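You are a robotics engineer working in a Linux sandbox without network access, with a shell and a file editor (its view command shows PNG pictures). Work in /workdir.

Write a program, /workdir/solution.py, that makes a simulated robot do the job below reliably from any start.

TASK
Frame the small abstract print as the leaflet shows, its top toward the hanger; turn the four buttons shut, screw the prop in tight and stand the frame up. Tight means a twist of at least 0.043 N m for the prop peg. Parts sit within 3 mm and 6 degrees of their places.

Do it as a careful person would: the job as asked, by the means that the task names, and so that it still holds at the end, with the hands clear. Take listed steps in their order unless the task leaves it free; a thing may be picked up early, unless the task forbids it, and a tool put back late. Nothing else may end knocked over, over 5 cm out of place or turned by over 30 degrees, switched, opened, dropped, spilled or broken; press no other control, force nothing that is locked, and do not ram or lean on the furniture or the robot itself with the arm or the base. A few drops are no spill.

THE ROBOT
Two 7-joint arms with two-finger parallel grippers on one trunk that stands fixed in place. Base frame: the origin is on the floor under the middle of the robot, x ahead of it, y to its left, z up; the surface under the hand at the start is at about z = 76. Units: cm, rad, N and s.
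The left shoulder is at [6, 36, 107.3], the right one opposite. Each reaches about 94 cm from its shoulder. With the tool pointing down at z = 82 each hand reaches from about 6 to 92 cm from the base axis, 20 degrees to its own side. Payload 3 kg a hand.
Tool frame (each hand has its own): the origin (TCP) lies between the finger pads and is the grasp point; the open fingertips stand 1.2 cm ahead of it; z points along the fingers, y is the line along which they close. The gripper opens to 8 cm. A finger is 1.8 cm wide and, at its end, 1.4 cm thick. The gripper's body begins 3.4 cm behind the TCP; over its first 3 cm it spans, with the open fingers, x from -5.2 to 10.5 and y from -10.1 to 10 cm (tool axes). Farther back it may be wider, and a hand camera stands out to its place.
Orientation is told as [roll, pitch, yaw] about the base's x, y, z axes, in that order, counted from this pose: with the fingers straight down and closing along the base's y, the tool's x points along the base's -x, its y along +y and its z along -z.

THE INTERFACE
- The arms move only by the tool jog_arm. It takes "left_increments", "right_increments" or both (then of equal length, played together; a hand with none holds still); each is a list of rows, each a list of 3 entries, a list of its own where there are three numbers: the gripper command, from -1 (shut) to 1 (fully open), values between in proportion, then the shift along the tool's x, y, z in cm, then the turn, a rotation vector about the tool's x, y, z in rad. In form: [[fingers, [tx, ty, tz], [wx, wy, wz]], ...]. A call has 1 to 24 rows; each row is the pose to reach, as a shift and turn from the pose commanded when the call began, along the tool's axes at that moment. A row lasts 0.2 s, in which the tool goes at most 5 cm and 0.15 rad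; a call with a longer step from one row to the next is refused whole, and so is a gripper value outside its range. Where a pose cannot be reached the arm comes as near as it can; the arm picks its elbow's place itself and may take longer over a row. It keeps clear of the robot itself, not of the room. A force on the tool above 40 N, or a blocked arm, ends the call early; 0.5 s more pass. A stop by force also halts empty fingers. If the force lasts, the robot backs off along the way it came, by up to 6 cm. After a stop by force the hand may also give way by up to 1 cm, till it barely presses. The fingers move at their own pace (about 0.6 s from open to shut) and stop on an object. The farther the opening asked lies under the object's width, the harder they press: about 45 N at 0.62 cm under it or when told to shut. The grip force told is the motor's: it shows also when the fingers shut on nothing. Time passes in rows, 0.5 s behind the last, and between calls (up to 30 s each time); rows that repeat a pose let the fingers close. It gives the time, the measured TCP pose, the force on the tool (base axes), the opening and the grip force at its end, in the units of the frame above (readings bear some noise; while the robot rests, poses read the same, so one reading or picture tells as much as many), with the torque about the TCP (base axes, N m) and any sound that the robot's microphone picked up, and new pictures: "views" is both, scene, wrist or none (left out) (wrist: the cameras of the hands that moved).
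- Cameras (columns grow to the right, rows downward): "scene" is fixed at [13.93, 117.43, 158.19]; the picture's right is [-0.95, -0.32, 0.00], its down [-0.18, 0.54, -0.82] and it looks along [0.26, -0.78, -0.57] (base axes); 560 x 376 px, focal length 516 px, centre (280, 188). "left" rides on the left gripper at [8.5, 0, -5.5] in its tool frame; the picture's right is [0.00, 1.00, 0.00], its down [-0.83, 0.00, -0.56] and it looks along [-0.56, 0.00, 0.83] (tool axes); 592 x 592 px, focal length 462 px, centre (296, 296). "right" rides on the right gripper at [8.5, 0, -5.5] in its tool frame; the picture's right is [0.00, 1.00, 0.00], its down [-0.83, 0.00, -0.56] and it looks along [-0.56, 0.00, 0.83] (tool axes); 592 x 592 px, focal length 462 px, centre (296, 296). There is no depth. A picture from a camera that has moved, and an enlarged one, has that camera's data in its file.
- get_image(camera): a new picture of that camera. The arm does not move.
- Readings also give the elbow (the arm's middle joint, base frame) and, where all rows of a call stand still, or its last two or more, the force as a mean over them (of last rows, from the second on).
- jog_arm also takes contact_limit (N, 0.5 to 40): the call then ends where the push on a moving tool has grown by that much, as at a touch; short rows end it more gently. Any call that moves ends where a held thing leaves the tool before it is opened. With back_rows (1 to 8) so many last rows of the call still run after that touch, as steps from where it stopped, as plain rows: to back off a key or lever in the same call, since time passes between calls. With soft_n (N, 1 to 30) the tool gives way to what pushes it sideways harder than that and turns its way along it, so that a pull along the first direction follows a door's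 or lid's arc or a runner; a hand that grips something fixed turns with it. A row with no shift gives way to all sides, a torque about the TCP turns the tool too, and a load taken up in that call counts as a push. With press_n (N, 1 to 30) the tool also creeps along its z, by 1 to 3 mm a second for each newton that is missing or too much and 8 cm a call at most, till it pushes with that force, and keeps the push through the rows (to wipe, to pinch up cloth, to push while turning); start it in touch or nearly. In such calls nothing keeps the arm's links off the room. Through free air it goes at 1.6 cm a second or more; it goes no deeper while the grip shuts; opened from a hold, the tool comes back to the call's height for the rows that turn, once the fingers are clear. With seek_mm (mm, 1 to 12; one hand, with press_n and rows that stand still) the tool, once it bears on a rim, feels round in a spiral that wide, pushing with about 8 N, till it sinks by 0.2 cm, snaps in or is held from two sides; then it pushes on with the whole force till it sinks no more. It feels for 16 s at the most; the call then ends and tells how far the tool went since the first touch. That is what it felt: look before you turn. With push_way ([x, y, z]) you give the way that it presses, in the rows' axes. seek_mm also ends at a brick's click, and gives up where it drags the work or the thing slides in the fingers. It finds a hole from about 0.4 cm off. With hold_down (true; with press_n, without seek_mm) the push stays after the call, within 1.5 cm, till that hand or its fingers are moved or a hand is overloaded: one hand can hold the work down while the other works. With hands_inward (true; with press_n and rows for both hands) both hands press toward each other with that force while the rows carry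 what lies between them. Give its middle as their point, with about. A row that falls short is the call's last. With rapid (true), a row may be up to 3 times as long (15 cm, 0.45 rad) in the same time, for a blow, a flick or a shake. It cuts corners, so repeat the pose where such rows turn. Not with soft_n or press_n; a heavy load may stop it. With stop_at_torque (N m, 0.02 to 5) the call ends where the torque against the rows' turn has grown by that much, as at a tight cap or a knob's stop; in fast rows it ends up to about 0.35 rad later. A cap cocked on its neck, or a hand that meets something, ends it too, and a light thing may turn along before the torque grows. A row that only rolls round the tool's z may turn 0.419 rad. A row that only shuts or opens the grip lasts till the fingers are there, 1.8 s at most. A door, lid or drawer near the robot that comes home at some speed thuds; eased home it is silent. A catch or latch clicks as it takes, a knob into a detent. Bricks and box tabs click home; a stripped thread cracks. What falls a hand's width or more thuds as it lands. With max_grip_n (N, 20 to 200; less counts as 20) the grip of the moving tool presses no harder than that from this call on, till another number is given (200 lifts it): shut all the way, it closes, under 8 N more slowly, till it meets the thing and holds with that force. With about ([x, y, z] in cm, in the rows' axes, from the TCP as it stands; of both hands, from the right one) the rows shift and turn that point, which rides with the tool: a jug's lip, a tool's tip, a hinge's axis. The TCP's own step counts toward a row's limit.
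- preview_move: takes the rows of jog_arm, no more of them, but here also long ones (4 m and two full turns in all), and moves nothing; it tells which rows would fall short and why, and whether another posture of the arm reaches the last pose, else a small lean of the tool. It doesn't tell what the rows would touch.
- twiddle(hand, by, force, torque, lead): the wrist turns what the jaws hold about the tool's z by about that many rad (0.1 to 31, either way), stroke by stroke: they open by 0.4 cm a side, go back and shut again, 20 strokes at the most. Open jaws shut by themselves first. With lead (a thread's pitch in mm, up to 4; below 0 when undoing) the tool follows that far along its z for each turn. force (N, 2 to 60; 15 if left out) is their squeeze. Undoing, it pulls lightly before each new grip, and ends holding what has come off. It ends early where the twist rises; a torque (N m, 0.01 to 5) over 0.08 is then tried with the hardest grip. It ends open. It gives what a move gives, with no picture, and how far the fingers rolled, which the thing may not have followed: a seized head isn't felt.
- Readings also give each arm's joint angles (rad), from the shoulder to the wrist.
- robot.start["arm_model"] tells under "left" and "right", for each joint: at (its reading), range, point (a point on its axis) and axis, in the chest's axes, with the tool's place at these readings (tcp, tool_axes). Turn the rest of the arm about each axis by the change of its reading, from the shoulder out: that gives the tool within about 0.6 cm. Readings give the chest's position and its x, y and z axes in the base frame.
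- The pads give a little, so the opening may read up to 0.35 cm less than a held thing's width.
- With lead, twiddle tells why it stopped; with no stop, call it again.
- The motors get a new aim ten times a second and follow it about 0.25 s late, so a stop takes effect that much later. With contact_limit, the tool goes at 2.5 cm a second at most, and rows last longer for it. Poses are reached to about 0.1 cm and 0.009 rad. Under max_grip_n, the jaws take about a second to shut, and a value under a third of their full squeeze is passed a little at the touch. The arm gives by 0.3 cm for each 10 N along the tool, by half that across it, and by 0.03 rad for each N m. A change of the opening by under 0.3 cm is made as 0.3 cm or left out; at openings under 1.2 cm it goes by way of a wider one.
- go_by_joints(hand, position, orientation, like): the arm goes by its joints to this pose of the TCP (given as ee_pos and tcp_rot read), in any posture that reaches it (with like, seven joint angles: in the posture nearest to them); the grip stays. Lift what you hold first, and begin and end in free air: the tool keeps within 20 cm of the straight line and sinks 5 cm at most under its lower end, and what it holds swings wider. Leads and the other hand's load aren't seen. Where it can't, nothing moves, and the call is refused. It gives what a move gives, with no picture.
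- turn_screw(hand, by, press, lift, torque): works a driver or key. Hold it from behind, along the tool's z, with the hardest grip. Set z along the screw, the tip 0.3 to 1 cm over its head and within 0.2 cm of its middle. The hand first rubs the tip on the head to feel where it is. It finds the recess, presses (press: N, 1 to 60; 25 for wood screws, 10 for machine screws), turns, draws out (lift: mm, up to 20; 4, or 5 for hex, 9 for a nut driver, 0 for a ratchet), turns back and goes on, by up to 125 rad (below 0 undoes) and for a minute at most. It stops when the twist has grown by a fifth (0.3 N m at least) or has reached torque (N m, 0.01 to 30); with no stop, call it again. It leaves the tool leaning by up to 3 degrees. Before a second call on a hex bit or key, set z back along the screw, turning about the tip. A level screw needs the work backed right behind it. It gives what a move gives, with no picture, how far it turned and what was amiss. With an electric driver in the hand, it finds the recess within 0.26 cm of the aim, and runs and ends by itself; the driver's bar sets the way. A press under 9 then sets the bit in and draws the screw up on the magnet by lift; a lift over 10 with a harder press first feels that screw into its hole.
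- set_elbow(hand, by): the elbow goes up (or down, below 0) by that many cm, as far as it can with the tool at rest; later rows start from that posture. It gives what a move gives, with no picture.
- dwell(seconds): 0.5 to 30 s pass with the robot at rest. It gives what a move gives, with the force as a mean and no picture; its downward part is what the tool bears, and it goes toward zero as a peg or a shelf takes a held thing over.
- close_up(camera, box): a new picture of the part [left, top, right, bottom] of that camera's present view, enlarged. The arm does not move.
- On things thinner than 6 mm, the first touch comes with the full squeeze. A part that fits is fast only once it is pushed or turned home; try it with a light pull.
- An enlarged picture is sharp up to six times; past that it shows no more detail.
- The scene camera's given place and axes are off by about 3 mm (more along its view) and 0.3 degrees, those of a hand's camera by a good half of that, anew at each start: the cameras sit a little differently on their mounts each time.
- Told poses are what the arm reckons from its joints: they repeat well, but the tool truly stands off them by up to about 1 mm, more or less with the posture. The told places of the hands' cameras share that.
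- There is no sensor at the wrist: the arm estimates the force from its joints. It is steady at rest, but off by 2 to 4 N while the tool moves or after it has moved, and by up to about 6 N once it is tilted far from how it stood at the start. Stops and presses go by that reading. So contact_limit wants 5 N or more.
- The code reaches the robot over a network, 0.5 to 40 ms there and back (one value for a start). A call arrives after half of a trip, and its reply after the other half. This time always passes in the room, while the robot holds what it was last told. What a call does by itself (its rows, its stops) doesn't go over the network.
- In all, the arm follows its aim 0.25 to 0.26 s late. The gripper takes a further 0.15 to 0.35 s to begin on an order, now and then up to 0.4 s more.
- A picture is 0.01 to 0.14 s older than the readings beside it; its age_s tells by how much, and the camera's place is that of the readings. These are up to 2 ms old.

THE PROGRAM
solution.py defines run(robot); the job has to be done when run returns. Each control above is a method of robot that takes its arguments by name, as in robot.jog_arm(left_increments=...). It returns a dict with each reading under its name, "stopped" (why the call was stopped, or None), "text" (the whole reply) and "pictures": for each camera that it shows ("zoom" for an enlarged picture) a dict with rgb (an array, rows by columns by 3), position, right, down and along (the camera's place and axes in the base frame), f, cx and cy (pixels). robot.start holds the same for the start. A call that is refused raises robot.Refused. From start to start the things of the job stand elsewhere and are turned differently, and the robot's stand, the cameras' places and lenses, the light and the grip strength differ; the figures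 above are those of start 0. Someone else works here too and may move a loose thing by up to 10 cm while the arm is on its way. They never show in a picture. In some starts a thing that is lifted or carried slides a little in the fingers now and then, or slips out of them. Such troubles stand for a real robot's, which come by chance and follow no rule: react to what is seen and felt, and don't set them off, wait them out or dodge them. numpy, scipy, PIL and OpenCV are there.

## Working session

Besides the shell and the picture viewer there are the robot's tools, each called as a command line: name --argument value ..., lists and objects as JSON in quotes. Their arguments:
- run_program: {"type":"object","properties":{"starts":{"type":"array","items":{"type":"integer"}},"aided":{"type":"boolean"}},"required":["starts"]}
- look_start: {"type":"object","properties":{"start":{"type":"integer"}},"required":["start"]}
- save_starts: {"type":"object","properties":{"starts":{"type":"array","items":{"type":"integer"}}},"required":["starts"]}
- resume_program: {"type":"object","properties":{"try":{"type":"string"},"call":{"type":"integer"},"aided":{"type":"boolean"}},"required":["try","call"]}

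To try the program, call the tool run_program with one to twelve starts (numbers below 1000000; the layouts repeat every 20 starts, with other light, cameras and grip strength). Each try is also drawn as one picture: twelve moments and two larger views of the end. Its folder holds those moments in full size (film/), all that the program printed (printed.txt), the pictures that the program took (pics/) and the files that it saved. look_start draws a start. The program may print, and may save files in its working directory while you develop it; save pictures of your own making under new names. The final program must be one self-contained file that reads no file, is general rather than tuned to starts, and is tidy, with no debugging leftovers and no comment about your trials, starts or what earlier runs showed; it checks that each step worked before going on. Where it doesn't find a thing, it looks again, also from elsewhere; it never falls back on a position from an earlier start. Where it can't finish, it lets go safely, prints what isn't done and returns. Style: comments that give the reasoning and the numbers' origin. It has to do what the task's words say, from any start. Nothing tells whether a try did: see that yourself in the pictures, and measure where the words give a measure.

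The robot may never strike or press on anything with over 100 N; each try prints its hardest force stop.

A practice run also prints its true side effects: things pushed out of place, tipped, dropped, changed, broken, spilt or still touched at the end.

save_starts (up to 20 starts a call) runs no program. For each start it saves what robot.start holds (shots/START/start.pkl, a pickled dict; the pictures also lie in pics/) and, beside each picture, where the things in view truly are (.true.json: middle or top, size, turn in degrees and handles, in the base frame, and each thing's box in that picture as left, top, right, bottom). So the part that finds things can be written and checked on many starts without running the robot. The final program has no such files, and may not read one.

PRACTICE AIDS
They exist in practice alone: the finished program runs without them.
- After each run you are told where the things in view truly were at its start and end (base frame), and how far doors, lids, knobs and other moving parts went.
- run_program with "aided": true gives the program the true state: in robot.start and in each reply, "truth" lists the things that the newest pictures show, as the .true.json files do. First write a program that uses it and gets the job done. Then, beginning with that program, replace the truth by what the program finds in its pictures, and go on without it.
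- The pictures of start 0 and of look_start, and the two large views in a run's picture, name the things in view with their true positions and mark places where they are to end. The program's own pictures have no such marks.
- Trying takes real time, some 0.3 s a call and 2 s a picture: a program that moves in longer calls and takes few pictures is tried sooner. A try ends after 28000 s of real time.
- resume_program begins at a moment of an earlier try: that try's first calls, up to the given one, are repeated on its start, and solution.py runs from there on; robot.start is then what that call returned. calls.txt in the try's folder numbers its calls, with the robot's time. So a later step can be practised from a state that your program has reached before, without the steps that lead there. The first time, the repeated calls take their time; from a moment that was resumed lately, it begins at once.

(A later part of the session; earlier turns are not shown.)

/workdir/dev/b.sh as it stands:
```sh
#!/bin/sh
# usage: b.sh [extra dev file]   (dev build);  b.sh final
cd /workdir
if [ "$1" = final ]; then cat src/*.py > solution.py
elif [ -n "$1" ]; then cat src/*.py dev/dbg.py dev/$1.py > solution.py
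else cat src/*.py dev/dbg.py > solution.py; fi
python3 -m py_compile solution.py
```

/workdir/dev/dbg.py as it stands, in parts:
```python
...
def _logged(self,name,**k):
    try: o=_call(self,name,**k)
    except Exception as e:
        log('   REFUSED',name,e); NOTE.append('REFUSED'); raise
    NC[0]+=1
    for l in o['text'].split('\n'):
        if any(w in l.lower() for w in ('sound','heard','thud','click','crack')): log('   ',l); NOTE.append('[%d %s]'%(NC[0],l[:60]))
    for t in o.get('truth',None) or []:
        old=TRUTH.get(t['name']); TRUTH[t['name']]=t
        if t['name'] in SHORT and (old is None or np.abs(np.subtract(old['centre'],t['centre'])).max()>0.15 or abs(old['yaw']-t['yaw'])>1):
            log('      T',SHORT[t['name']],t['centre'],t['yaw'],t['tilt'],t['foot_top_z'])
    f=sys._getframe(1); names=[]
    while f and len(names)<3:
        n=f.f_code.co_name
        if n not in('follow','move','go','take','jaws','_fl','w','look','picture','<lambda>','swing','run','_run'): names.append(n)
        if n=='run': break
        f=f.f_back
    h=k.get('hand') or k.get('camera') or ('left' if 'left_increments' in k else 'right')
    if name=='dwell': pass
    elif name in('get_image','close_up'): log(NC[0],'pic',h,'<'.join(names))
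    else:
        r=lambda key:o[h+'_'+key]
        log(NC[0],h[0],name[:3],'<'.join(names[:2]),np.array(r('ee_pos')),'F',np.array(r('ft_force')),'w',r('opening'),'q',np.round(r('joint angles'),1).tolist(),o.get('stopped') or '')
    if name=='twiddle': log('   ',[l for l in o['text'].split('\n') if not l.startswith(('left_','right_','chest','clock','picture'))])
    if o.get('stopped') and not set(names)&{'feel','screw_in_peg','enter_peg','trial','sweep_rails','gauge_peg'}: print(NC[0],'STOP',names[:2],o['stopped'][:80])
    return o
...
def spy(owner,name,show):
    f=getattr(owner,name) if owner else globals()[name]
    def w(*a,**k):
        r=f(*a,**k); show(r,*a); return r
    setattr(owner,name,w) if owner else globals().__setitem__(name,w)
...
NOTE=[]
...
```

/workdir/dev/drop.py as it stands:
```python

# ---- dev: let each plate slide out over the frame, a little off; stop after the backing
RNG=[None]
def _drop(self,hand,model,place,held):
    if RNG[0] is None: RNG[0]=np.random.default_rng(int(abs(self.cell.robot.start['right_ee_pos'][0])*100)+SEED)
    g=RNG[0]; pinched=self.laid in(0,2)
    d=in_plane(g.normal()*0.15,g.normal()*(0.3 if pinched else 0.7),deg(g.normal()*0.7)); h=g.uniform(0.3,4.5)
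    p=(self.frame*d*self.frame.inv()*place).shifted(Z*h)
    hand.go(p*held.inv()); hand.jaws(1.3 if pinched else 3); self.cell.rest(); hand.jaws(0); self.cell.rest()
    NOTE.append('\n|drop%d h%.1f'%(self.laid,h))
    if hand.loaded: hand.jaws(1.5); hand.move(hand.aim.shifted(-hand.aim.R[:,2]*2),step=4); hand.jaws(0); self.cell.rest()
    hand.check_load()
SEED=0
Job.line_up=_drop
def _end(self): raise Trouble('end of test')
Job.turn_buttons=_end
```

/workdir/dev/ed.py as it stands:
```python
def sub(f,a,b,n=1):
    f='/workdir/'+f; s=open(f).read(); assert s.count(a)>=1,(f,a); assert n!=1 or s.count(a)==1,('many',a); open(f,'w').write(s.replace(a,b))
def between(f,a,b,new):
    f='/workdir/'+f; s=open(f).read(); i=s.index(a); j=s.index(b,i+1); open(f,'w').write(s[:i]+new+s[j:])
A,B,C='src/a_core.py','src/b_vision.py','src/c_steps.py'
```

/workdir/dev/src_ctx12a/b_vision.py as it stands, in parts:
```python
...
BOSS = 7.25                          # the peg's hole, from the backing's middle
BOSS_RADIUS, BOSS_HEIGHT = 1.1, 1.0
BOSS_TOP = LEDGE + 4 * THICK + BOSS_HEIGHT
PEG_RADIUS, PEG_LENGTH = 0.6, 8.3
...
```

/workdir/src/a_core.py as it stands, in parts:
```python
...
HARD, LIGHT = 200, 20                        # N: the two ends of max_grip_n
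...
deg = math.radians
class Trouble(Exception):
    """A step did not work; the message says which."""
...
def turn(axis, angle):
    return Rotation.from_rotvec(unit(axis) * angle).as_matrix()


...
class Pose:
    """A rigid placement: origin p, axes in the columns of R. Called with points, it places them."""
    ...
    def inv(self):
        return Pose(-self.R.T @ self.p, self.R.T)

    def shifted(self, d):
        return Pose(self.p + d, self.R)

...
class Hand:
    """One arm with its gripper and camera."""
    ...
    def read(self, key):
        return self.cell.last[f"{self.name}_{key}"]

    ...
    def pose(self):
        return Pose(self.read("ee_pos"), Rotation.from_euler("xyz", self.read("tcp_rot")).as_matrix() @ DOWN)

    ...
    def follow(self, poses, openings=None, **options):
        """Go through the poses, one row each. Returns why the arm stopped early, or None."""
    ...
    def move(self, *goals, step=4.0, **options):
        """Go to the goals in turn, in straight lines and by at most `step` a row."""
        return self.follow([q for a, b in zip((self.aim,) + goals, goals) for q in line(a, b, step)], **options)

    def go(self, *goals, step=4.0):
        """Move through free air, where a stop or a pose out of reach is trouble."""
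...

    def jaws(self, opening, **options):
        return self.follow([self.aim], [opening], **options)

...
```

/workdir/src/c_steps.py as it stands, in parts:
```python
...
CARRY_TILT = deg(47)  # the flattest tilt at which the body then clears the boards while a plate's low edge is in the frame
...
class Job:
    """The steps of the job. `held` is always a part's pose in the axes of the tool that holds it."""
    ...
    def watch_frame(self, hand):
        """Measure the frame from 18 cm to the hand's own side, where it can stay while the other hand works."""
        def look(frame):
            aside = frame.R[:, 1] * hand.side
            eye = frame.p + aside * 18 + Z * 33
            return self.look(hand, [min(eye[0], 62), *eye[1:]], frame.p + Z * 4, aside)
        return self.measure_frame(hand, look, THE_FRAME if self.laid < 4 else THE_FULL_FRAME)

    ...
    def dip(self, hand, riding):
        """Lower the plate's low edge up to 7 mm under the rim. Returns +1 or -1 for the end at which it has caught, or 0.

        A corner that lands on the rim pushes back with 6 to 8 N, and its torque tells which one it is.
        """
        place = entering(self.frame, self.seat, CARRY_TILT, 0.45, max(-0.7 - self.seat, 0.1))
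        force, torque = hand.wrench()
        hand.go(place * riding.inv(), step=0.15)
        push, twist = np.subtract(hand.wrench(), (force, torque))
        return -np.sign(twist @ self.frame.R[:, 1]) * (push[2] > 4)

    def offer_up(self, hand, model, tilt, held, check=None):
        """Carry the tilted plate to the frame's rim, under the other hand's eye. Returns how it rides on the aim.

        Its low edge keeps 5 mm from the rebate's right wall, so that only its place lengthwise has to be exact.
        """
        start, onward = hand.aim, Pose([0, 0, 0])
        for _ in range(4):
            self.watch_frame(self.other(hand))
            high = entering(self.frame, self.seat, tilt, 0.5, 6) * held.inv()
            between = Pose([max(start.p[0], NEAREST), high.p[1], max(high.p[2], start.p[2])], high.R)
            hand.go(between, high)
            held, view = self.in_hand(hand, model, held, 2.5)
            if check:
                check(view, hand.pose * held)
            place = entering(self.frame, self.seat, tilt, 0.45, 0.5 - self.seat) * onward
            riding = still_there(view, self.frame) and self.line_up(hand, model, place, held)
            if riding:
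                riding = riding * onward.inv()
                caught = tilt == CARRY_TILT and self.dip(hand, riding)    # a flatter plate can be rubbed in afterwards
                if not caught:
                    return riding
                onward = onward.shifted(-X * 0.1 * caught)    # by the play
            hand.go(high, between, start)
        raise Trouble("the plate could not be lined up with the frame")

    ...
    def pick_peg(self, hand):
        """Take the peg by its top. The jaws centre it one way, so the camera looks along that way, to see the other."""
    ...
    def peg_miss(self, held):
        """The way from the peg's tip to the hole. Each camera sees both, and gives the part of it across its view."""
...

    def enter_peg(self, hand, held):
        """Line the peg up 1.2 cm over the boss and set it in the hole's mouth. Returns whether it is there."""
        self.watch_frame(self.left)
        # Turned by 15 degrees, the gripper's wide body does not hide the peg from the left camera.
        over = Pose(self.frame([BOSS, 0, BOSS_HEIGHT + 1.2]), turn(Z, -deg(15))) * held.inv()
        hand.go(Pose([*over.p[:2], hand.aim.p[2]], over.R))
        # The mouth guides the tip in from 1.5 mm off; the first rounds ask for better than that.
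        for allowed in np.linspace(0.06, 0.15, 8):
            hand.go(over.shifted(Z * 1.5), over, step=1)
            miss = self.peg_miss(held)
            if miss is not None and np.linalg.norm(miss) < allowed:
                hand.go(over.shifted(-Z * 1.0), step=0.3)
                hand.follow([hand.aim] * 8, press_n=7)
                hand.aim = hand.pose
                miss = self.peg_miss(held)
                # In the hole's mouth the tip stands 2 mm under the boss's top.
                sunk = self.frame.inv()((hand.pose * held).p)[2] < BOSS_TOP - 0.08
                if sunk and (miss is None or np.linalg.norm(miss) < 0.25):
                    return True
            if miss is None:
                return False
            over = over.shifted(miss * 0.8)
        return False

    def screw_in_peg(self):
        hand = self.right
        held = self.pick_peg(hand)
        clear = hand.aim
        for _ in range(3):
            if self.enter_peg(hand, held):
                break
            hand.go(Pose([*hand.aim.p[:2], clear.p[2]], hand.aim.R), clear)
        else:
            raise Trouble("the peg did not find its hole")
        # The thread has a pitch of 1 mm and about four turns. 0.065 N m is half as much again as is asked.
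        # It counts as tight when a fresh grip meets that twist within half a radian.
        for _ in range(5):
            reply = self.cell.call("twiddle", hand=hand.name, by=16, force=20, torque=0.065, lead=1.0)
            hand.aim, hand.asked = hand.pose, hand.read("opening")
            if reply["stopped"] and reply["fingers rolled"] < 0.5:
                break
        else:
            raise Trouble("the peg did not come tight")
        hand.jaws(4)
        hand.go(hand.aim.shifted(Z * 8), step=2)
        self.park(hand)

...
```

```bash
cd /workdir && cat > /tmp/e.py <<'EOF'
exec(open('/workdir/dev/ed.py').read())
sub(C,'''        A corner that lands on the rim pushes back with 6 to 8 N, and its torque tells which one it is.
''','''        A corner that lands on the rim pushes back with 3 to 8 N, and the torque tells which one it is.
''')
sub(C,'(push[2] > 4)','(push[2] > 2.5)')
sub(C,'''        start, onward = hand.aim, Pose([0, 0, 0])
        for _ in range(4):''','''        start, onward = hand.aim, Pose([0, 0, 0])
        for attempt in range(5):''')
sub(C,'''                caught = tilt == CARRY_TILT and self.dip(hand, riding)    # a flatter plate can be rubbed in afterwards
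''','''                # A steep plate that catches may shove the frame away. Others, and a stubborn one, are rubbed in afterwards.
                caught = tilt == CARRY_TILT and attempt < 3 and self.dip(hand, riding)
''')
between(C,'    def enter_peg(self, hand, held):','        # The thread has a pitch','''    def over_backing(self, x, height, held):
        """The tool pose with the peg's tip over x. Turned by 15 degrees, the gripper does not hide it from the left camera."""
        return Pose(self.frame([x, 0, BOSS_TOP + height]), turn(Z, -deg(15))) * held.inv()

    def enter_peg(self, hand, held):
        """Line the peg up 1.2 cm over the boss and set it in the hole's mouth. Returns whether it is there."""
        self.watch_frame(self.left)
        over = self.over_backing(BOSS, 1.2, held)
        hand.go(Pose([*over.p[:2], hand.aim.p[2]], over.R))
        # The mouth guides the tip in from 1.5 mm off; the first rounds ask for better than that.
        for allowed in np.linspace(0.06, 0.15, 8):
            hand.go(over.shifted(Z * 1.5), over, step=1)
            miss = self.peg_miss(held)
            if miss is None:
                return False
            if np.linalg.norm(miss) < allowed:
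                hand.go(over.shifted(-Z * 1.0), step=0.3)
                hand.press()
                miss = self.peg_miss(held)
                # In the hole's mouth the tip stands 2 mm under the boss's top.
                sunk = self.frame.inv()((hand.pose * held).p)[2] < BOSS_TOP - 0.08
                return sunk and (miss is None or np.linalg.norm(miss) < 0.25)
            over = over.shifted(miss * 0.8)
        return False

    def gauge_peg(self, hand, held):
        """The peg may have slid in the fingers, so its tip is touched on the backing, 3 cm from the hole. Returns `held` anew."""
        touch = self.over_backing(BOSS - 3, -BOSS_HEIGHT, held)
        hand.go(hand.aim.shifted(Z * 2), touch.shifted(Z * 4), touch.shifted(Z * 2))
        hand.move(touch, step=0.1, contact_limit=6)
        hand.press()
        return held.shifted(Z * (hand.pose.p - touch.p)[2])

    def screw_in_peg(self):
        hand = self.right
        held = self.pick_peg(hand)
        clear = hand.aim
        for _ in range(5):
            if self.enter_peg(hand, held):
                break
            held = self.gauge_peg(hand, held)
            hand.go(Pose([*hand.aim.p[:2], clear.p[2]], hand.aim.R), clear)
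        else:
            raise Trouble("the peg did not find its hole")
''')
sub(A,'''    def jaws(self, opening, **options):''','''    def press(self):
        """Creep on along the fingers till they push with 7 N, a little more than the force reading may be off."""
        self.follow([self.aim] * 8, press_n=7)
        self.aim = self.pose

    def jaws(self, opening, **options):''')
sub('dev/dbg.py',"'gauge_peg'}","'gauge_peg','deepen'}")
EOF
python3 /tmp/e.py && cat >> dev/dbg.py <<'EOF'
spy(Job,'gauge_peg',lambda r,s,h,held: NOTE.append('gauge%+.2f'%(r.p-held.p)[2]))
EOF
cat > dev/drop2.py <<'EOF'
EOF
sed -e '/^def _end/d' -e '/Job.turn_buttons/d' dev/drop.py > dev/drop2.py; cat >> dev/drop2.py <<'EOF'
SEED=1
_take0=Hand.take
def _sh(self,grip,width,limit,force=HARD):
    if width==2*PEG_RADIUS and self.name=='right': grip=grip.shifted(-grip.R[:,2]*0.7); NOTE.append('|shallow')
    return _take0(self,grip,width,limit,force)
Hand.take=_sh
EOF
dev/b.sh drop2
```

```text
(no output)
```

run_program --starts '[140,149,5]' --aided true

```text
start 140: the program ran to its end; ended at 555 s after 336 calls; force stops 0; side effects: none; picture: runs/093_start140/film.png
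truly, at the start (base frame, cm): small photo frame middle [51.3, 15.6, 77.1], turned 83.0 degrees; small pane middle [48.0, 50.0, 78.7], turned -90.0 degrees; window mount middle [48.0, 34.0, 78.7], turned -90.0 degrees; small abstract print middle [45.9, -6.7, 78.7], turned -89.0 degrees; small backing board middle [46.1, -22.7, 79.2], turned 91.0 degrees; prop peg middle [58.8, -14.5, 80.7], turned -89.0 degrees; checked cloth middle [69.9, -23.2, 76.6], its own corners [[76.4, -27.8, 76.5], [78.1, -30.6, 76.3], [78.6, -30.0, 76.1], [70.2, -22.1, 77.0]], 26% lying open; print board middle [48.5, -14.7, 77.6], turned -89.0 degrees; sand abstract print middle [80.6, -8.3, 76.0], its own corners [[66.5, 3.1, 76.0], [65.2, -17.9, 76.0], [94.8, -19.7, 76.0], [96.1, 1.3, 76.0]], 100% lying open; kitten print middle [80.9, -8.2, 76.1], its own corners [[66.6, 3.1, 76.1], [65.5, -17.9, 76.1], [95.1, -19.4, 76.1], [96.2, 1.5, 76.1]], 100% lying open; rust abstract print middle [81.1, -8.1, 76.1], its own corners [[66.7, 3.1, 76.1], [65.7, -17.9, 76.1], [95.4, -19.2, 76.1], [96.4, 1.8, 76.1]], 100% lying open; lower left turn button middle [56.4, 7.7, 78.6], turned to 0.0 degrees (shut 0.0, open 180.0); upper right turn button middle [45.7, 23.5, 78.6], turned to 0.0 degrees (shut 0.0, open 180.0); lower right turn button middle [56.1, 22.2, 78.6], turned to 0.0 degrees (shut 0.0, open 180.0); pane board middle [48.0, 42.0, 77.3], turned -90.0 degrees; upper left turn button middle [46.0, 8.9, 78.6], turned to 0.0 degrees (shut 0.0, open 180.0)
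truly, at the end (base frame, cm): small photo frame middle [58.4, 12.6, 77.1], turned 94.0 degrees; small pane middle [58.5, 12.7, 77.1], turned -87.0 degrees; window mount middle [58.5, 12.6, 77.4], turned -86.0 degrees; small abstract print middle [58.6, 7.5, 79.2], turned -84.0 degrees; small backing board middle [46.1, -22.7, 79.2], turned 91.0 degrees; prop peg middle [58.8, -14.5, 80.7], turned -89.0 degrees; spray bottle trigger middle [62.4, 58.6, 98.5], turned to -0.0 degrees (shut 0.0, open 20.0); spray bottle middle [63.0, 55.0, 89.5], turned -80.0 degrees; pane board middle [48.0, 42.0, 77.3], turned -90.0 degrees
truly, parts that move: lower left turn button turns from 0 (shut) to 180 (open) degrees: 0 at the start, 0 to 0 on the way, 0 at the end; upper right turn button turns from 0 (shut) to 180 (open) degrees: 0 at the start, 0 to 0 on the way, 0 at the end; lower right turn button turns from 0 (shut) to 180 (open) degrees: 0 at the start, 0 to 0 on the way, 0 at the end; upper left turn button turns from 0 (shut) to 180 (open) degrees: 0 at the start, 0 to 0 on the way, 0 at the end; left table drawer slides from 0 (shut) to 340 (open) mm: 0 at the start, 0 to 0 on the way, 0 at the end; spray bottle trigger turns from 0 (shut) to 20 (open) degrees: -0 at the start, -0 to -0 on the way, -0 at the end; right table drawer slides from 0 (shut) to 340 (open) mm: 0 at the start, 0 to 0 on the way, 0 at the end
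331 STOP ['let_go'] stopped in row 19 (left hand): the force on the tool changed by as much as was a
Stopped: the arrow on the print does not point to the hanger. Not done: the print, the backing, the buttons, the peg, standing the frame up.
draw(-0.0 0.7) pinch1.39 deep3.5 
|drop0 h3.9 T(0.7 -0.1 -0.3 y0 t4) >T(0.7 -0.1 -0.3 y0 t4) 1.04 0.40 0.07 0.04 
|drop1 h4.5 T(-0.1 2.2 0.5 y0 t11) >T(-0.1 0.1 -0.1 y0 t4) 0.84 0.92 0.05 0.06 draw(-0.9 0.7) pinch1.43 deep3.5 
|drop2 h0.6 ih(-0.2 -1.9)

start 149: the program ran to its end; ended at 602 s after 344 calls; force stops 0; side effects: none; picture: runs/093_start149/film.png
truly, at the start (base frame, cm): small photo frame middle [74.2, 5.7, 77.1], turned 87.0 degrees; small pane middle [66.0, 40.4, 78.7], turned -85.0 degrees; window mount middle [67.3, 24.5, 78.7], turned -85.0 degrees; small abstract print middle [66.5, -13.5, 78.7], turned -87.0 degrees; small backing board middle [67.4, -29.4, 79.2], turned 93.0 degrees; prop peg middle [79.6, -20.8, 80.7], turned -87.0 degrees; pane board middle [66.7, 32.5, 77.3], turned -85.0 degrees; spray bottle trigger middle [82.4, 48.6, 98.5], turned to -0.0 degrees (shut 0.0, open 20.0); upper right turn button middle [68.0, 13.2, 78.6], turned to 0.0 degrees (shut 0.0, open 180.0); spray bottle middle [83.0, 45.0, 89.5], turned -80.0 degrees; print board middle [69.4, -21.3, 77.6], turned -87.0 degrees; lower right turn button middle [78.5, 12.7, 78.6], turned to 0.0 degrees (shut 0.0, open 180.0); dry-wipe marker middle [87.6, 34.6, 76.9], turned -108.0 degrees; upper left turn button middle [69.3, -1.3, 78.6], turned to 0.0 degrees (shut 0.0, open 180.0); left table drawer middle [74.7, 19.0, 67.1], slid to 0.0 (shut 0.0, open 34.0); marker cap middle [92.5,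 33.0, 76.9], turned -108.0 degrees
truly, at the end (base frame, cm): small photo frame middle [62.3, 4.4, 77.1], turned 90.0 degrees; small abstract print middle [62.3, 4.5, 77.7], turned -90.0 degrees; small backing board middle [62.3, 4.5, 78.5], turned 90.0 degrees; prop peg middle [79.6, -20.8, 80.7], turned -87.0 degrees
truly, parts that move: spray bottle trigger turns from 0 (shut) to 20 (open) degrees: -0 at the start, -0 to -0 on the way, -0 at the end; upper right turn button turns from 0 (shut) to 180 (open) degrees: 0 at the start, 0 to 0 on the way, 0 at the end; lower right turn button turns from 0 (shut) to 180 (open) degrees: 0 at the start, 0 to 0 on the way, 0 at the end; upper left turn button turns from 0 (shut) to 180 (open) degrees: 0 at the start, 0 to 0 on the way, 0 at the end; left table drawer slides from 0 (shut) to 340 (open) mm: 0 at the start, 0 to 0 on the way, 0 at the end; lower left turn button turns from 0 (shut) to 180 (open) degrees: 0 at the start, 0 to 0 on the way, 0 at the end; right table drawer slides from 0 (shut) to 340 (open) mm: 0 at the start, 0 to 0 on the way, 0 at the end
31 SHORT right [ 72.8  14.8 102.9] [ 68.6  11.8 104.3]  can: row 8 (row 8: the arm is stretched; short by 1.0 cm and 0.087 rad)']
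179 SHORT left [ 78.5   9.9 106. ] [ 78.4   9.9 104. ] can: row 12 (row 12: the arm is stretched; short by 2.0 cm and 0.0 rad)']
335 SHORT right [70.  14.2 81.4] [69.2 14.1 83.5]  can: row 2 (row 2: the arm is stretched; short by 0.7 cm and 0.0 rad)']
337 SHORT right [ 69.3  14.  106. ] [69.2 13.8 93.8]  can: row 6 (row 6: the arm is stretched; short by 1.0 cm and 0.0 rad)']
Stopped: the right arm did not get to [70.  14.2 81.4]: out of reach. Not done: the backing, the buttons, the peg, standing the frame up.
draw(-0.1 0.7) draw(-0.0 0.4) pinch1.42 deep3.5 
|drop0 h1.9 T(-0.1 0.4 -0.3 y0 t6) >T(-0.1 -0.0 -1.0 y0 t0) -0.07 -0.06 
|drop1 h1.5 T(0.1 0.0 -0.1 y1 t3) >T(0.1 0.0 -0.1 y1 t3) 0.40 0.22 -0.07 -0.06 draw(-1.0 0.6) pinch1.39 deep3.5 
|drop2 h4.3 T(0.0 0.3 -0.0 y0 t177) >T(0.0 0.1 -0.0 y0 t177) -0.09 -0.08 
|drop3 h1.1 T(0.0 1.2 1.2 y-1 t7)

start 5: the program ran to its end; ended at 1072 s after 687 calls; force stops 0; side effects: none; picture: runs/093_start5/film.png
truly, at the start (base frame, cm): small photo frame middle [53.0, 20.0, 77.1], turned 90.0 degrees; small pane middle [46.0, 53.1, 78.7], turned -92.0 degrees; window mount middle [45.5, 37.1, 78.7], turned -92.0 degrees; small abstract print middle [46.3, 2.5, 78.7], turned -88.0 degrees; small backing board middle [47.0, -13.5, 79.2], turned 92.0 degrees; prop peg middle [59.3, -5.1, 80.7], turned -87.0 degrees; upper right turn button middle [46.5, 27.2, 78.6], turned to 0.0 degrees (shut 0.0, open 180.0); print board middle [49.1, -5.4, 77.6], turned -88.0 degrees; lower right turn button middle [57.0, 27.2, 78.6], turned to 0.0 degrees (shut 0.0, open 180.0); upper left turn button middle [48.5, 12.8, 78.6], turned to 0.0 degrees (shut 0.0, open 180.0); pane board middle [45.8, 45.1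, 77.3], turned -92.0 degrees; lower left turn button middle [59.0, 12.8, 78.6], turned to 0.0 degrees (shut 0.0, open 180.0); checked cloth middle [69.9, -18.2, 76.6], its own corners [[76.4, -22.8, 76.5], [78.1, -25.6, 76.3], [78.7, -25.0, 76.1], [70.2, -17.1, 77.0]], 26% lying open; spray bottle trigger middle [62.4, 63.6, 98.5], turned to -0.0 degrees (shut 0.0, open 20.0); left table drawer middle [54.7, 34.0, 67.1], slid to 0.0 (shut 0.0, open 34.0); spray bottle middle [63.0, 60.0, 89.5], turned -80.0 degrees
truly, at the end (base frame, cm): small photo frame middle [46.7, 15.5, 77.5], turned 90.0 degrees; small backing board middle [46.8, 15.7, 78.8], turned 90.0 degrees; prop peg middle [55.5, -9.7, 77.2], turned 24.0 degrees; spray bottle trigger middle [62.4, 63.6, 98.5], turned to -0.0 degrees (shut 0.0, open 20.0); pane board middle [45.8, 45.1, 77.3], turned -92.0 degrees; spray bottle middle [63.0, 60.0, 89.5], turned -80.0 degrees
truly, parts that move: upper right turn button turns from 0 (shut) to 180 (open) degrees: 0 at the start, 0 to 91.9 on the way, 91.9 at the end; lower right turn button turns from 0 (shut) to 180 (open) degrees: 0 at the start, 0 to 92.5 on the way, 92.5 at the end; upper left turn button turns from 0 (shut) to 180 (open) degrees: 0 at the start, 0 to 90.6 on the way, 90.6 at the end; lower left turn button turns from 0 (shut) to 180 (open) degrees: 0 at the start, 0 to 89.8 on the way, 89.8 at the end; spray bottle trigger turns from 0 (shut) to 20 (open) degrees: -0 at the start, -0 to -0 on the way, -0 at the end; left table drawer slides from 0 (shut) to 340 (open) mm: 0 at the start, 0 to 0 on the way, 0 at the end; right table drawer slides from 0 (shut) to 340 (open) mm: 0 at the start, 0 to 0 on the way, 0 at the end
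28 SHORT right [ 55.3  20.1 103.9] [ 49.5  19.9 110.1]  can: row 4 (row 4: the arm is stretched; short by 1.0 cm and 0.017 rad)']
678 STOP ['let_go'] stopped in row 19 (right hand): the force on the tool changed by as much as was 
Stopped: the peg did not find its hole. Not done: the peg, standing the frame up.
draw(0.0 0.7) pinch1.41 deep3.5 
|drop0 h4.3 T(0.1 0.3 -0.3 y0 t6) >T(0.1 0.2 -0.3 y0 t6) 1.15 1.14 0.06 0.04 
|drop1 h2.4 T(0.0 -0.1 -0.1 y1 t4) >T(0.0 -0.1 -0.1 y1 t4) 0.05 0.05 draw(-1.2 0.6) pinch1.44 deep3.5 
|drop2 h1.2 T(0.0 0.2 -0.0 y0 t177) >T(0.0 0.2 -0.0 y0 t177) 1.48 0.64 1.53 0.70 T(0.0 0.2 -0.0 y0 t177) >T(0.0 0.2 -0.0 y0 t177) 0.60 0.58 T(0.0 0.1 -0.3 y0 t180) >T(0.0 0.1 -0.3 y0 t180) 0.01 0.01 
|drop3 h1.5 T(-0.1 0.0 0.7 y0 t1) >T(-0.1 0.0 0.7 y0 t1) 0.17 0.35 0.08 0.06 b0 b2 b3 b2 |shallow pm0.10 pm0.02 pm0.04 gauge+1.93 pmNONE gauge-1.04 pm0.85 pm0.09 pm0.04 pm0.28 gauge+0.01 pm0.69 pm0.59 pm0.23 pm0.16 pm0.07 pm0.42 gauge+0.03 pm0.99 pm0.28 pm0.45 pm0.30 pm0.17 pm0.21 pm0.06 pm0.45 gauge-0.03 [679 heard: thud]
```

```bash
cd /workdir && awk '/pick_peg/{f=1} f' runs/093_start5/log.txt | grep -E "r jog|T peg|T frame|pegmiss|gauge" | sed -E 's/ q \[.*\] / /' | cut -c1-150 | head -70
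```

```text
508 r jog pick_peg<screw_in_peg [59.42 -7.57 93.12] F [0.1 1.  1.7] w 8.0 
      T peg [59.6, -5.6, 80.7] -87.0 0 [76.6, 84.8]
511 r jog pick_peg<screw_in_peg [59.5  -5.41 86.47] F [-0.7  1.1  1. ] w 4.01 
512 r jog _sh<pick_peg [59.57 -5.39 84.6 ] F [0.1 0.2 2.6] w 4.01 
513 r jog _sh<pick_peg [59.53 -5.42 84.63] F [0.  0.  3.1] w 1.08 
      T peg [59.5, -5.5, 87.1] -87.0 1 [82.9, 91.2]
514 r jog pick_peg<screw_in_peg [59.49 -5.46 90.97] F [-1.2  1.1 -0.6] w 1.08 
      T peg [54.1, 17.3, 87.0] -102.0 1 [82.9, 91.2]
518 r jog enter_peg<screw_in_peg [54.09 17.39 90.95] F [-1.4 -0.2 -0.1] w 1.08 
      T peg [54.2, 17.4, 83.7] -102.0 1 [79.6, 87.9]
519 r jog enter_peg<screw_in_peg [54.14 17.48 87.66] F [0.1 1.5 3. ] w 1.08 
    pegmiss [-0.05 -0.09  0.  ]
524 r jog enter_peg<screw_in_peg [54.14 17.39 87.64] F [-2.4  1.4  1.3] w 1.08 
    pegmiss [-0.02 -0.    0.  ]
      T peg [54.2, 17.3, 83.1] -102.0 0 [78.9, 87.2]
529 r jog enter_peg<screw_in_peg [54.14 17.4  86.96] F [-0.8  1.7  6.5] w 1.08 
531 r jog press<enter_peg [54.14 17.41 86.96] F [-0.7  1.8  6.7] w 1.08 
    pegmiss [ 0.04 -0.01  0.  ]
      T frame [44.2, 17.2, 77.5] 90.0 1 [76.0, 78.9]
      T peg [51.2, 17.2, 83.5] -101.0 1 [79.4, 87.7]
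536 r jog gauge_peg<screw_in_peg [51.11 17.31 87.38] F [0.4 0.6 5.7] w 1.08 
537 r jog gauge_peg<screw_in_peg [51.13 17.39 87.36] F [0.1 1.4 1.8] w 1.08 stopped in row 6 (right hand): the force on the tool changed by as much as
538 r jog press<gauge_peg [51.04 17.3  87.38] F [0.6 1.7 4.5] w 1.08 
      T frame [46.7, 15.5, 77.5] 90.0 2 [76.0, 79.0]
      T peg [60.1, -5.4, 86.9] -85.0 12 [82.7, 91.0]
539 r jog screw_in_peg [59.39 -5.48 90.68] F [-0.6  0.7  0.8] w 1.08 
      T peg [54.7, 16.0, 86.9] -100.0 11 [82.7, 91.0]
544 r jog enter_peg<screw_in_peg [53.99 16.14 90.7 ] F [-0.3  0.5  1.6] w 1.08 
      T peg [54.6, 16.0, 85.8] -100.0 11 [81.7, 90.0]
545 r jog enter_peg<screw_in_peg [53.95 16.21 89.68] F [-0.2  0.7  1.5] w 1.08 
    pegmiss None
      T peg [51.6, 16.0, 85.6] -100.0 11 [81.4, 89.8]
548 r jog gauge_peg<screw_in_peg [50.92 16.14 89.41] F [0.6 0.6 0.8] w 1.08 
      T peg [51.6, 16.0, 83.5] -100.0 11 [79.4, 87.7]
549 r jog gauge_peg<screw_in_peg [50.93 16.13 87.37] F [-1.3  0.2  1.1] w 1.08 
      T peg [51.7, 16.0, 82.5] -100.0 11 [78.4, 86.7]
550 r jog press<gauge_peg [50.98 16.2  86.34] F [-0.9  0.4  4.1] w 1.08 
      T peg [60.1, -5.5, 87.1] -85.0 12 [82.9, 91.2]
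551 r jog screw_in_peg [59.35 -5.5  90.88] F [ 0.6  1.2 -0.3] w 1.08 
      T peg [54.6, 15.5, 86.9] -100.0 11 [82.7, 91.1]
556 r jog enter_peg<screw_in_peg [53.88 15.72 90.74] F [-0.7  0.6  0.1] w 1.08 
      T peg [54.6, 15.5, 84.6] -100.0 11 [80.4, 88.8]
558 r jog enter_peg<screw_in_peg [53.94 15.67 88.44] F [0.6 1.2 0.9] w 1.08 
    pegmiss [-0.8  0.3  0. ]
      T peg [53.9, 15.7, 84.7] -100.0 11 [80.5, 88.8]
563 r jog enter_peg<screw_in_peg [53.25 15.88 88.51] F [0.2 2.1 0.4] w 1.08 
    pegmiss [-0.01  0.08  0.  ]
568 r jog enter_peg<screw_in_peg [53.27 15.95 88.47] F [-0.3 -0.4  2. ] w 1.08 
    pegmiss [0.   0.04 0.  ]
      T peg [53.9, 15.7, 83.6] -100.0 11 [79.5, 87.8]
573 r jog enter_peg<screw_in_peg [53.28 15.96 87.47] F [-1.   0.9  1.6] w 1.08 
574 r jog press<enter_peg [53.29 16.01 87.33] F [-0.9  0.7  6.5] w 1.08 
    pegmiss [ 0.22 -0.18  0.  ]
      T peg [51.5, 15.3, 84.2] -100.0 11 [80.0, 88.4]
579 r jog gauge_peg<screw_in_peg [50.89 15.56 88.01] F [-0.8  1.1  0.5] w 1.08 
      T peg [51.6, 15.4, 82.5] -100.0 12 [78.4, 86.7]
581 r jog gauge_peg<screw_in_peg [50.95 15.63 86.38] F [ 0.6 -0.1  3.4] w 1.08 
582 r jog press<gauge_peg [50.96 15.67 86.35] F [ 0.5 -0.1  6.9] w 1.08 
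      T peg [60.3, -5.5, 86.8] -85.0 11 [82.6, 91.0]
583 r jog screw_in_peg [59.59 -5.48 90.66] F [-2.   1.5  1.3] w 1.08 
      T peg [54.8, 15.5, 86.9] -100.0 12 [82.7, 91.0]
588 r jog enter_peg<screw_in_peg [54.06 15.69 90.69] F [ 0.  -0.4  1.5] w 1.08 
      T peg [54.7, 15.4, 84.8] -100.0 12 [80.6, 88.9]
589 r jog enter_peg<screw_in_peg [54.02 15.64 88.58] F [-1.2  2.1  3. ] w 1.08 
    pegmiss [-0.69  0.02  0.  ]
      T peg [54.1, 15.5, 84.7] -100.0 11 [80.6, 88.9]
594 r jog enter_peg<screw_in_peg [53.43 15.71 88.54] F [-1.3  0.7  2.1] w 1.08 
    pegmiss [-0.19  0.56  0.  ]
      T peg [54.0, 15.9, 84.8] -100.0 11 [80.6, 89.0]
599 r jog enter_peg<screw_in_peg [53.34 16.15 88.6 ] F [-0.5 -0.4  1.8] w 1.08 
```

```bash
cd /workdir; wc -l src/*.py; cat src/a_core.py
```

```text
  250 src/a_core.py
  341 src/b_vision.py
  820 src/c_steps.py
 1411 total
"""Frame the small abstract print, shut the four buttons, screw in the prop and stand the frame up.

The order is the leaflet's: into the frame, which lies face down, go the pane, the window mount, the print
(face down, its arrow toward the hanger) and the backing; then come the buttons and the prop peg.

The plates have 1 mm of play a side, which is less than the cameras' told places are good for. So each hand
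camera is first calibrated on the frame. Each part is measured, by fitting its edges to a picture, just before
it is taken, and the free hand watches a carried part and the frame together while the two are lined up.
Each step is checked by the opening, by touch or in a picture, and is done again if it has not worked.

Lengths are in cm and angles in rad, in the base frame unless said otherwise.
"""
import math
from collections import namedtuple

import cv2
import numpy as np
from scipy.optimize import least_squares
from scipy.spatial.transform import Rotation

# ---------------------------------------------------------------- the robot
# These figures are from the robot's description.
X, Y, Z = np.eye(3)
DOWN = np.diag([-1.0, 1.0, -1.0])            # tool axes at roll = pitch = yaw = 0
CAMERA_AT = np.array([8.5, 0.0, -5.5])       # hand camera in the tool frame; below, its right, down and along
CAMERA_AXES = np.array([[0, 1, 0], [-0.8274, 0, -0.5616], [-0.5616, 0, 0.8274]]).T
SHOULDER_X, SHOULDER_Y = 6, 36
TIP = 1.2                                    # the fingertips stand this far ahead of the TCP
HARD, LIGHT = 200, 20                        # N: the two ends of max_grip_n
MOST_ROWS = 24

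deg = math.radians


class Trouble(Exception):
    """A step did not work; the message says which."""


class Lost(Trouble):
    """The thing in the hand has slipped out of it."""


def unit(v):
    return np.asarray(v, float) / np.linalg.norm(v)


def turn(axis, angle):
    return Rotation.from_rotvec(unit(axis) * angle).as_matrix()


def rotvec(R):
    return Rotation.from_matrix(R).as_rotvec()


def wrap(angle, period=2 * math.pi):
    return (angle + period / 2) % period - period / 2


class Pose:
    """A rigid placement: origin p, axes in the columns of R. Called with points, it places them."""

    def __init__(self, p, R=np.eye(3)):
        self.p, self.R = np.array(p, float), np.array(R, float)

    def __call__(self, points):
        return np.asarray(points, float) @ self.R.T + self.p

    def __mul__(self, other):
        return Pose(self(other.p), self.R @ other.R)

    def inv(self):
        return Pose(-self.R.T @ self.p, self.R.T)

    def shifted(self, d):
        return Pose(self.p + d, self.R)

    def turned(self, axis, angle, about):
        Q = turn(axis, angle)
        return Pose(about + Q @ (self.p - about), Q @ self.R)

    @property
    def yaw(self):
        return math.atan2(self.R[1, 0], self.R[0, 0])


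def nudge(v):
    """The pose of a shift v[:3] and a rotation vector v[3:]."""
    return Pose(v[:3], Rotation.from_rotvec(v[3:]).as_matrix())


def level(x, y, z, yaw):
    return Pose([x, y, z], turn(Z, yaw))


def in_plane(x, y, yaw):
    return level(x, y, 0, yaw)


def flat(pose, z):
    return level(*pose.p[:2], z, pose.yaw)


def close(a, b, shift, angle):
    return np.linalg.norm(a.p - b.p) < shift and np.linalg.norm(rotvec(a.R.T @ b.R)) < angle


def line(a, b, step):
    """Poses from a (left out) to b, in steps within what a row allows (5 cm, 0.15 rad)."""
    w = rotvec(b.R @ a.R.T)
    n = max(1, math.ceil(np.linalg.norm(b.p - a.p) / step), math.ceil(np.linalg.norm(w) / 0.13))
    return [Pose(a.p + (b.p - a.p) * s, Rotation.from_rotvec(w * s).as_matrix() @ a.R) for s in np.arange(1, n + 1) / n]


def tool_down(point, yaw):
    return Pose(point, turn(Z, yaw) @ DOWN)


def camera_pose(eye, target, down=X):
    """The tool pose that puts its camera at eye, looking at target, with the picture's down toward `down`."""
    along = unit(np.subtract(target, eye))
    down = unit(down - along * (down @ along))
    R = np.array([np.cross(down, along), down, along]).T @ CAMERA_AXES.T
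    return Pose(np.asarray(eye) - R @ CAMERA_AT, R)


class Hand:
    """One arm with its gripper and camera."""

    def __init__(self, cell, name):
        self.cell, self.name = cell, name
        self.side = 1 if name == "left" else -1
        # Rows count from the commanded pose, so that is kept. `asked` is the opening that the next rows will ask for.
        self.aim, self.asked = self.pose, self.read("opening")
        self.mount_error = Pose([0, 0, 0])    # the true camera in the told camera's axes
        # Elbow up and joints 3, 5 and 7 at zero: from this posture each joint has room to turn.
        self.plain = [-0.5 * (name == "left"), -0.6, 0, 2.3, 0, 1.6, 0]

    def read(self, key):
        return self.cell.last[f"{self.name}_{key}"]

    @property
    def pose(self):
        return Pose(self.read("ee_pos"), Rotation.from_euler("xyz", self.read("tcp_rot")).as_matrix() @ DOWN)

    @property
    def arrived(self):
        """A free arm comes within 1 mm and 0.009 rad of its aim."""
        return close(self.aim, self.pose, 0.15, 0.012)

    @property
    def loaded(self):
        """Told to shut, the fingers are still apart. The thinnest part reads 0.2 between the pads."""
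        return self.asked == 0 and self.read("opening") > 0.1

    def holds(self, width):
        """The opening fits a part of that width. The pads give, so it may read a good deal less."""
        return width * 0.5 < self.read("opening") < width + 0.25

    def check_load(self):
        if not self.loaded:
            raise Lost(f"a part slipped out of the {self.name} hand")

    def wrench(self):
        """The force on the tool and its torque about the TCP, at rest."""
        self.cell.rest()
        return self.read("ft_force"), self.read("torque")

    def span(self, point):
        """How far the point lies from the shoulder, seen from above."""
        return math.dist(point[:2], (SHOULDER_X, SHOULDER_Y * self.side))

    def farthest(self, y, radius):
        """The x at which a point at y lies that far from the shoulder."""
        return SHOULDER_X + math.sqrt(radius ** 2 - (y - SHOULDER_Y * self.side) ** 2)

    def follow(self, poses, openings=None, **options):
        """Go through the poses, one row each. Returns why the arm stopped early, or None."""
        openings = [self.asked] * len(poses) if openings is None else openings
        for i in range(0, len(poses), MOST_ROWS):
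            batch = list(zip(poses, openings))[i:i + MOST_ROWS]
            steps = [(self.aim.inv() * pose, opening) for pose, opening in batch]
            rows = [[float(np.clip(opening / 4 - 1, -1, 1)), step.p.tolist(), rotvec(step.R).tolist()] for step, opening in steps]
            reply = self.cell.call("jog_arm", **{f"{self.name}_increments": rows}, **options)
            self.aim, self.asked = batch[-1]
            if reply["stopped"] or "out of reach" in reply["text"]:
                self.aim = self.pose
                return reply["stopped"] or "out of reach"
        return None

    def move(self, *goals, step=4.0, **options):
        """Go to the goals in turn, in straight lines and by at most `step` a row."""
        return self.follow([q for a, b in zip((self.aim,) + goals, goals) for q in line(a, b, step)], **options)

    def go(self, *goals, step=4.0):
        """Move through free air, where a stop or a pose out of reach is trouble."""
        loaded = self.loaded
        stopped = self.move(*goals, step=step)
        if stopped or not self.arrived:
            self.cell.rest()    # emptied fingers also take a second to shut
        if loaded:
            self.check_load()
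        if stopped:
            raise Trouble(f"the {self.name} arm did not get to {goals[-1].p.round(1)}: {stopped}")
        if not self.arrived:    # a stop or a press has moved the commanded pose
            self.aim = self.pose

    def swing(self, goal, like):
        """Go to the goal by the joints, in the posture nearest to `like`."""
        try:
            reply = self.cell.call("go_by_joints", hand=self.name, position=goal.p.tolist(), like=like,
                                   orientation=Rotation.from_matrix(goal.R @ DOWN).as_euler("xyz").tolist())
            self.aim = self.pose if reply["stopped"] else goal
        except self.cell.robot.Refused:
            pass    # nothing has moved, and the next rows go on from the posture that it has

    def land(self, touch):
        """Come down to the touch from 8 mm over it, the last 4 mm at 2.5 mm a second, so that the fingertips do not knock."""
        return self.follow([touch.shifted(Z * z) for z in (0.6, *np.linspace(0.4, 0, 9))])

    def press(self):
        """Creep on along the fingers till they push with 7 N, a little more than the force reading may be off."""
        self.follow([self.aim] * 8, press_n=7)
        self.aim = self.pose

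    def jaws(self, opening, **options):
        return self.follow([self.aim], [opening], **options)

    def take(self, grip, width, limit, force=HARD):
        """Go the last bit to the grip slowly and shut, unless the fingers land on something with `limit` newtons."""
        if not self.move(grip, step=0.4, contact_limit=limit):
            self.jaws(0, max_grip_n=force)
        return self.holds(width)


class Cell:
    """The robot and its newest readings."""

    def __init__(self, robot):
        self.robot, self.last = robot, robot.start
        self.left, self.right = Hand(self, "left"), Hand(self, "right")

    def call(self, name, **arguments):
        reply = getattr(self.robot, name)(**arguments)
        if "left_ee_pos" in reply:
            self.last = reply
        return reply

    def rest(self):
        """Let the arms come to rest. When a call returns, they may still have a millimetre or two to go."""
        self.call("dwell", seconds=0.6)
```

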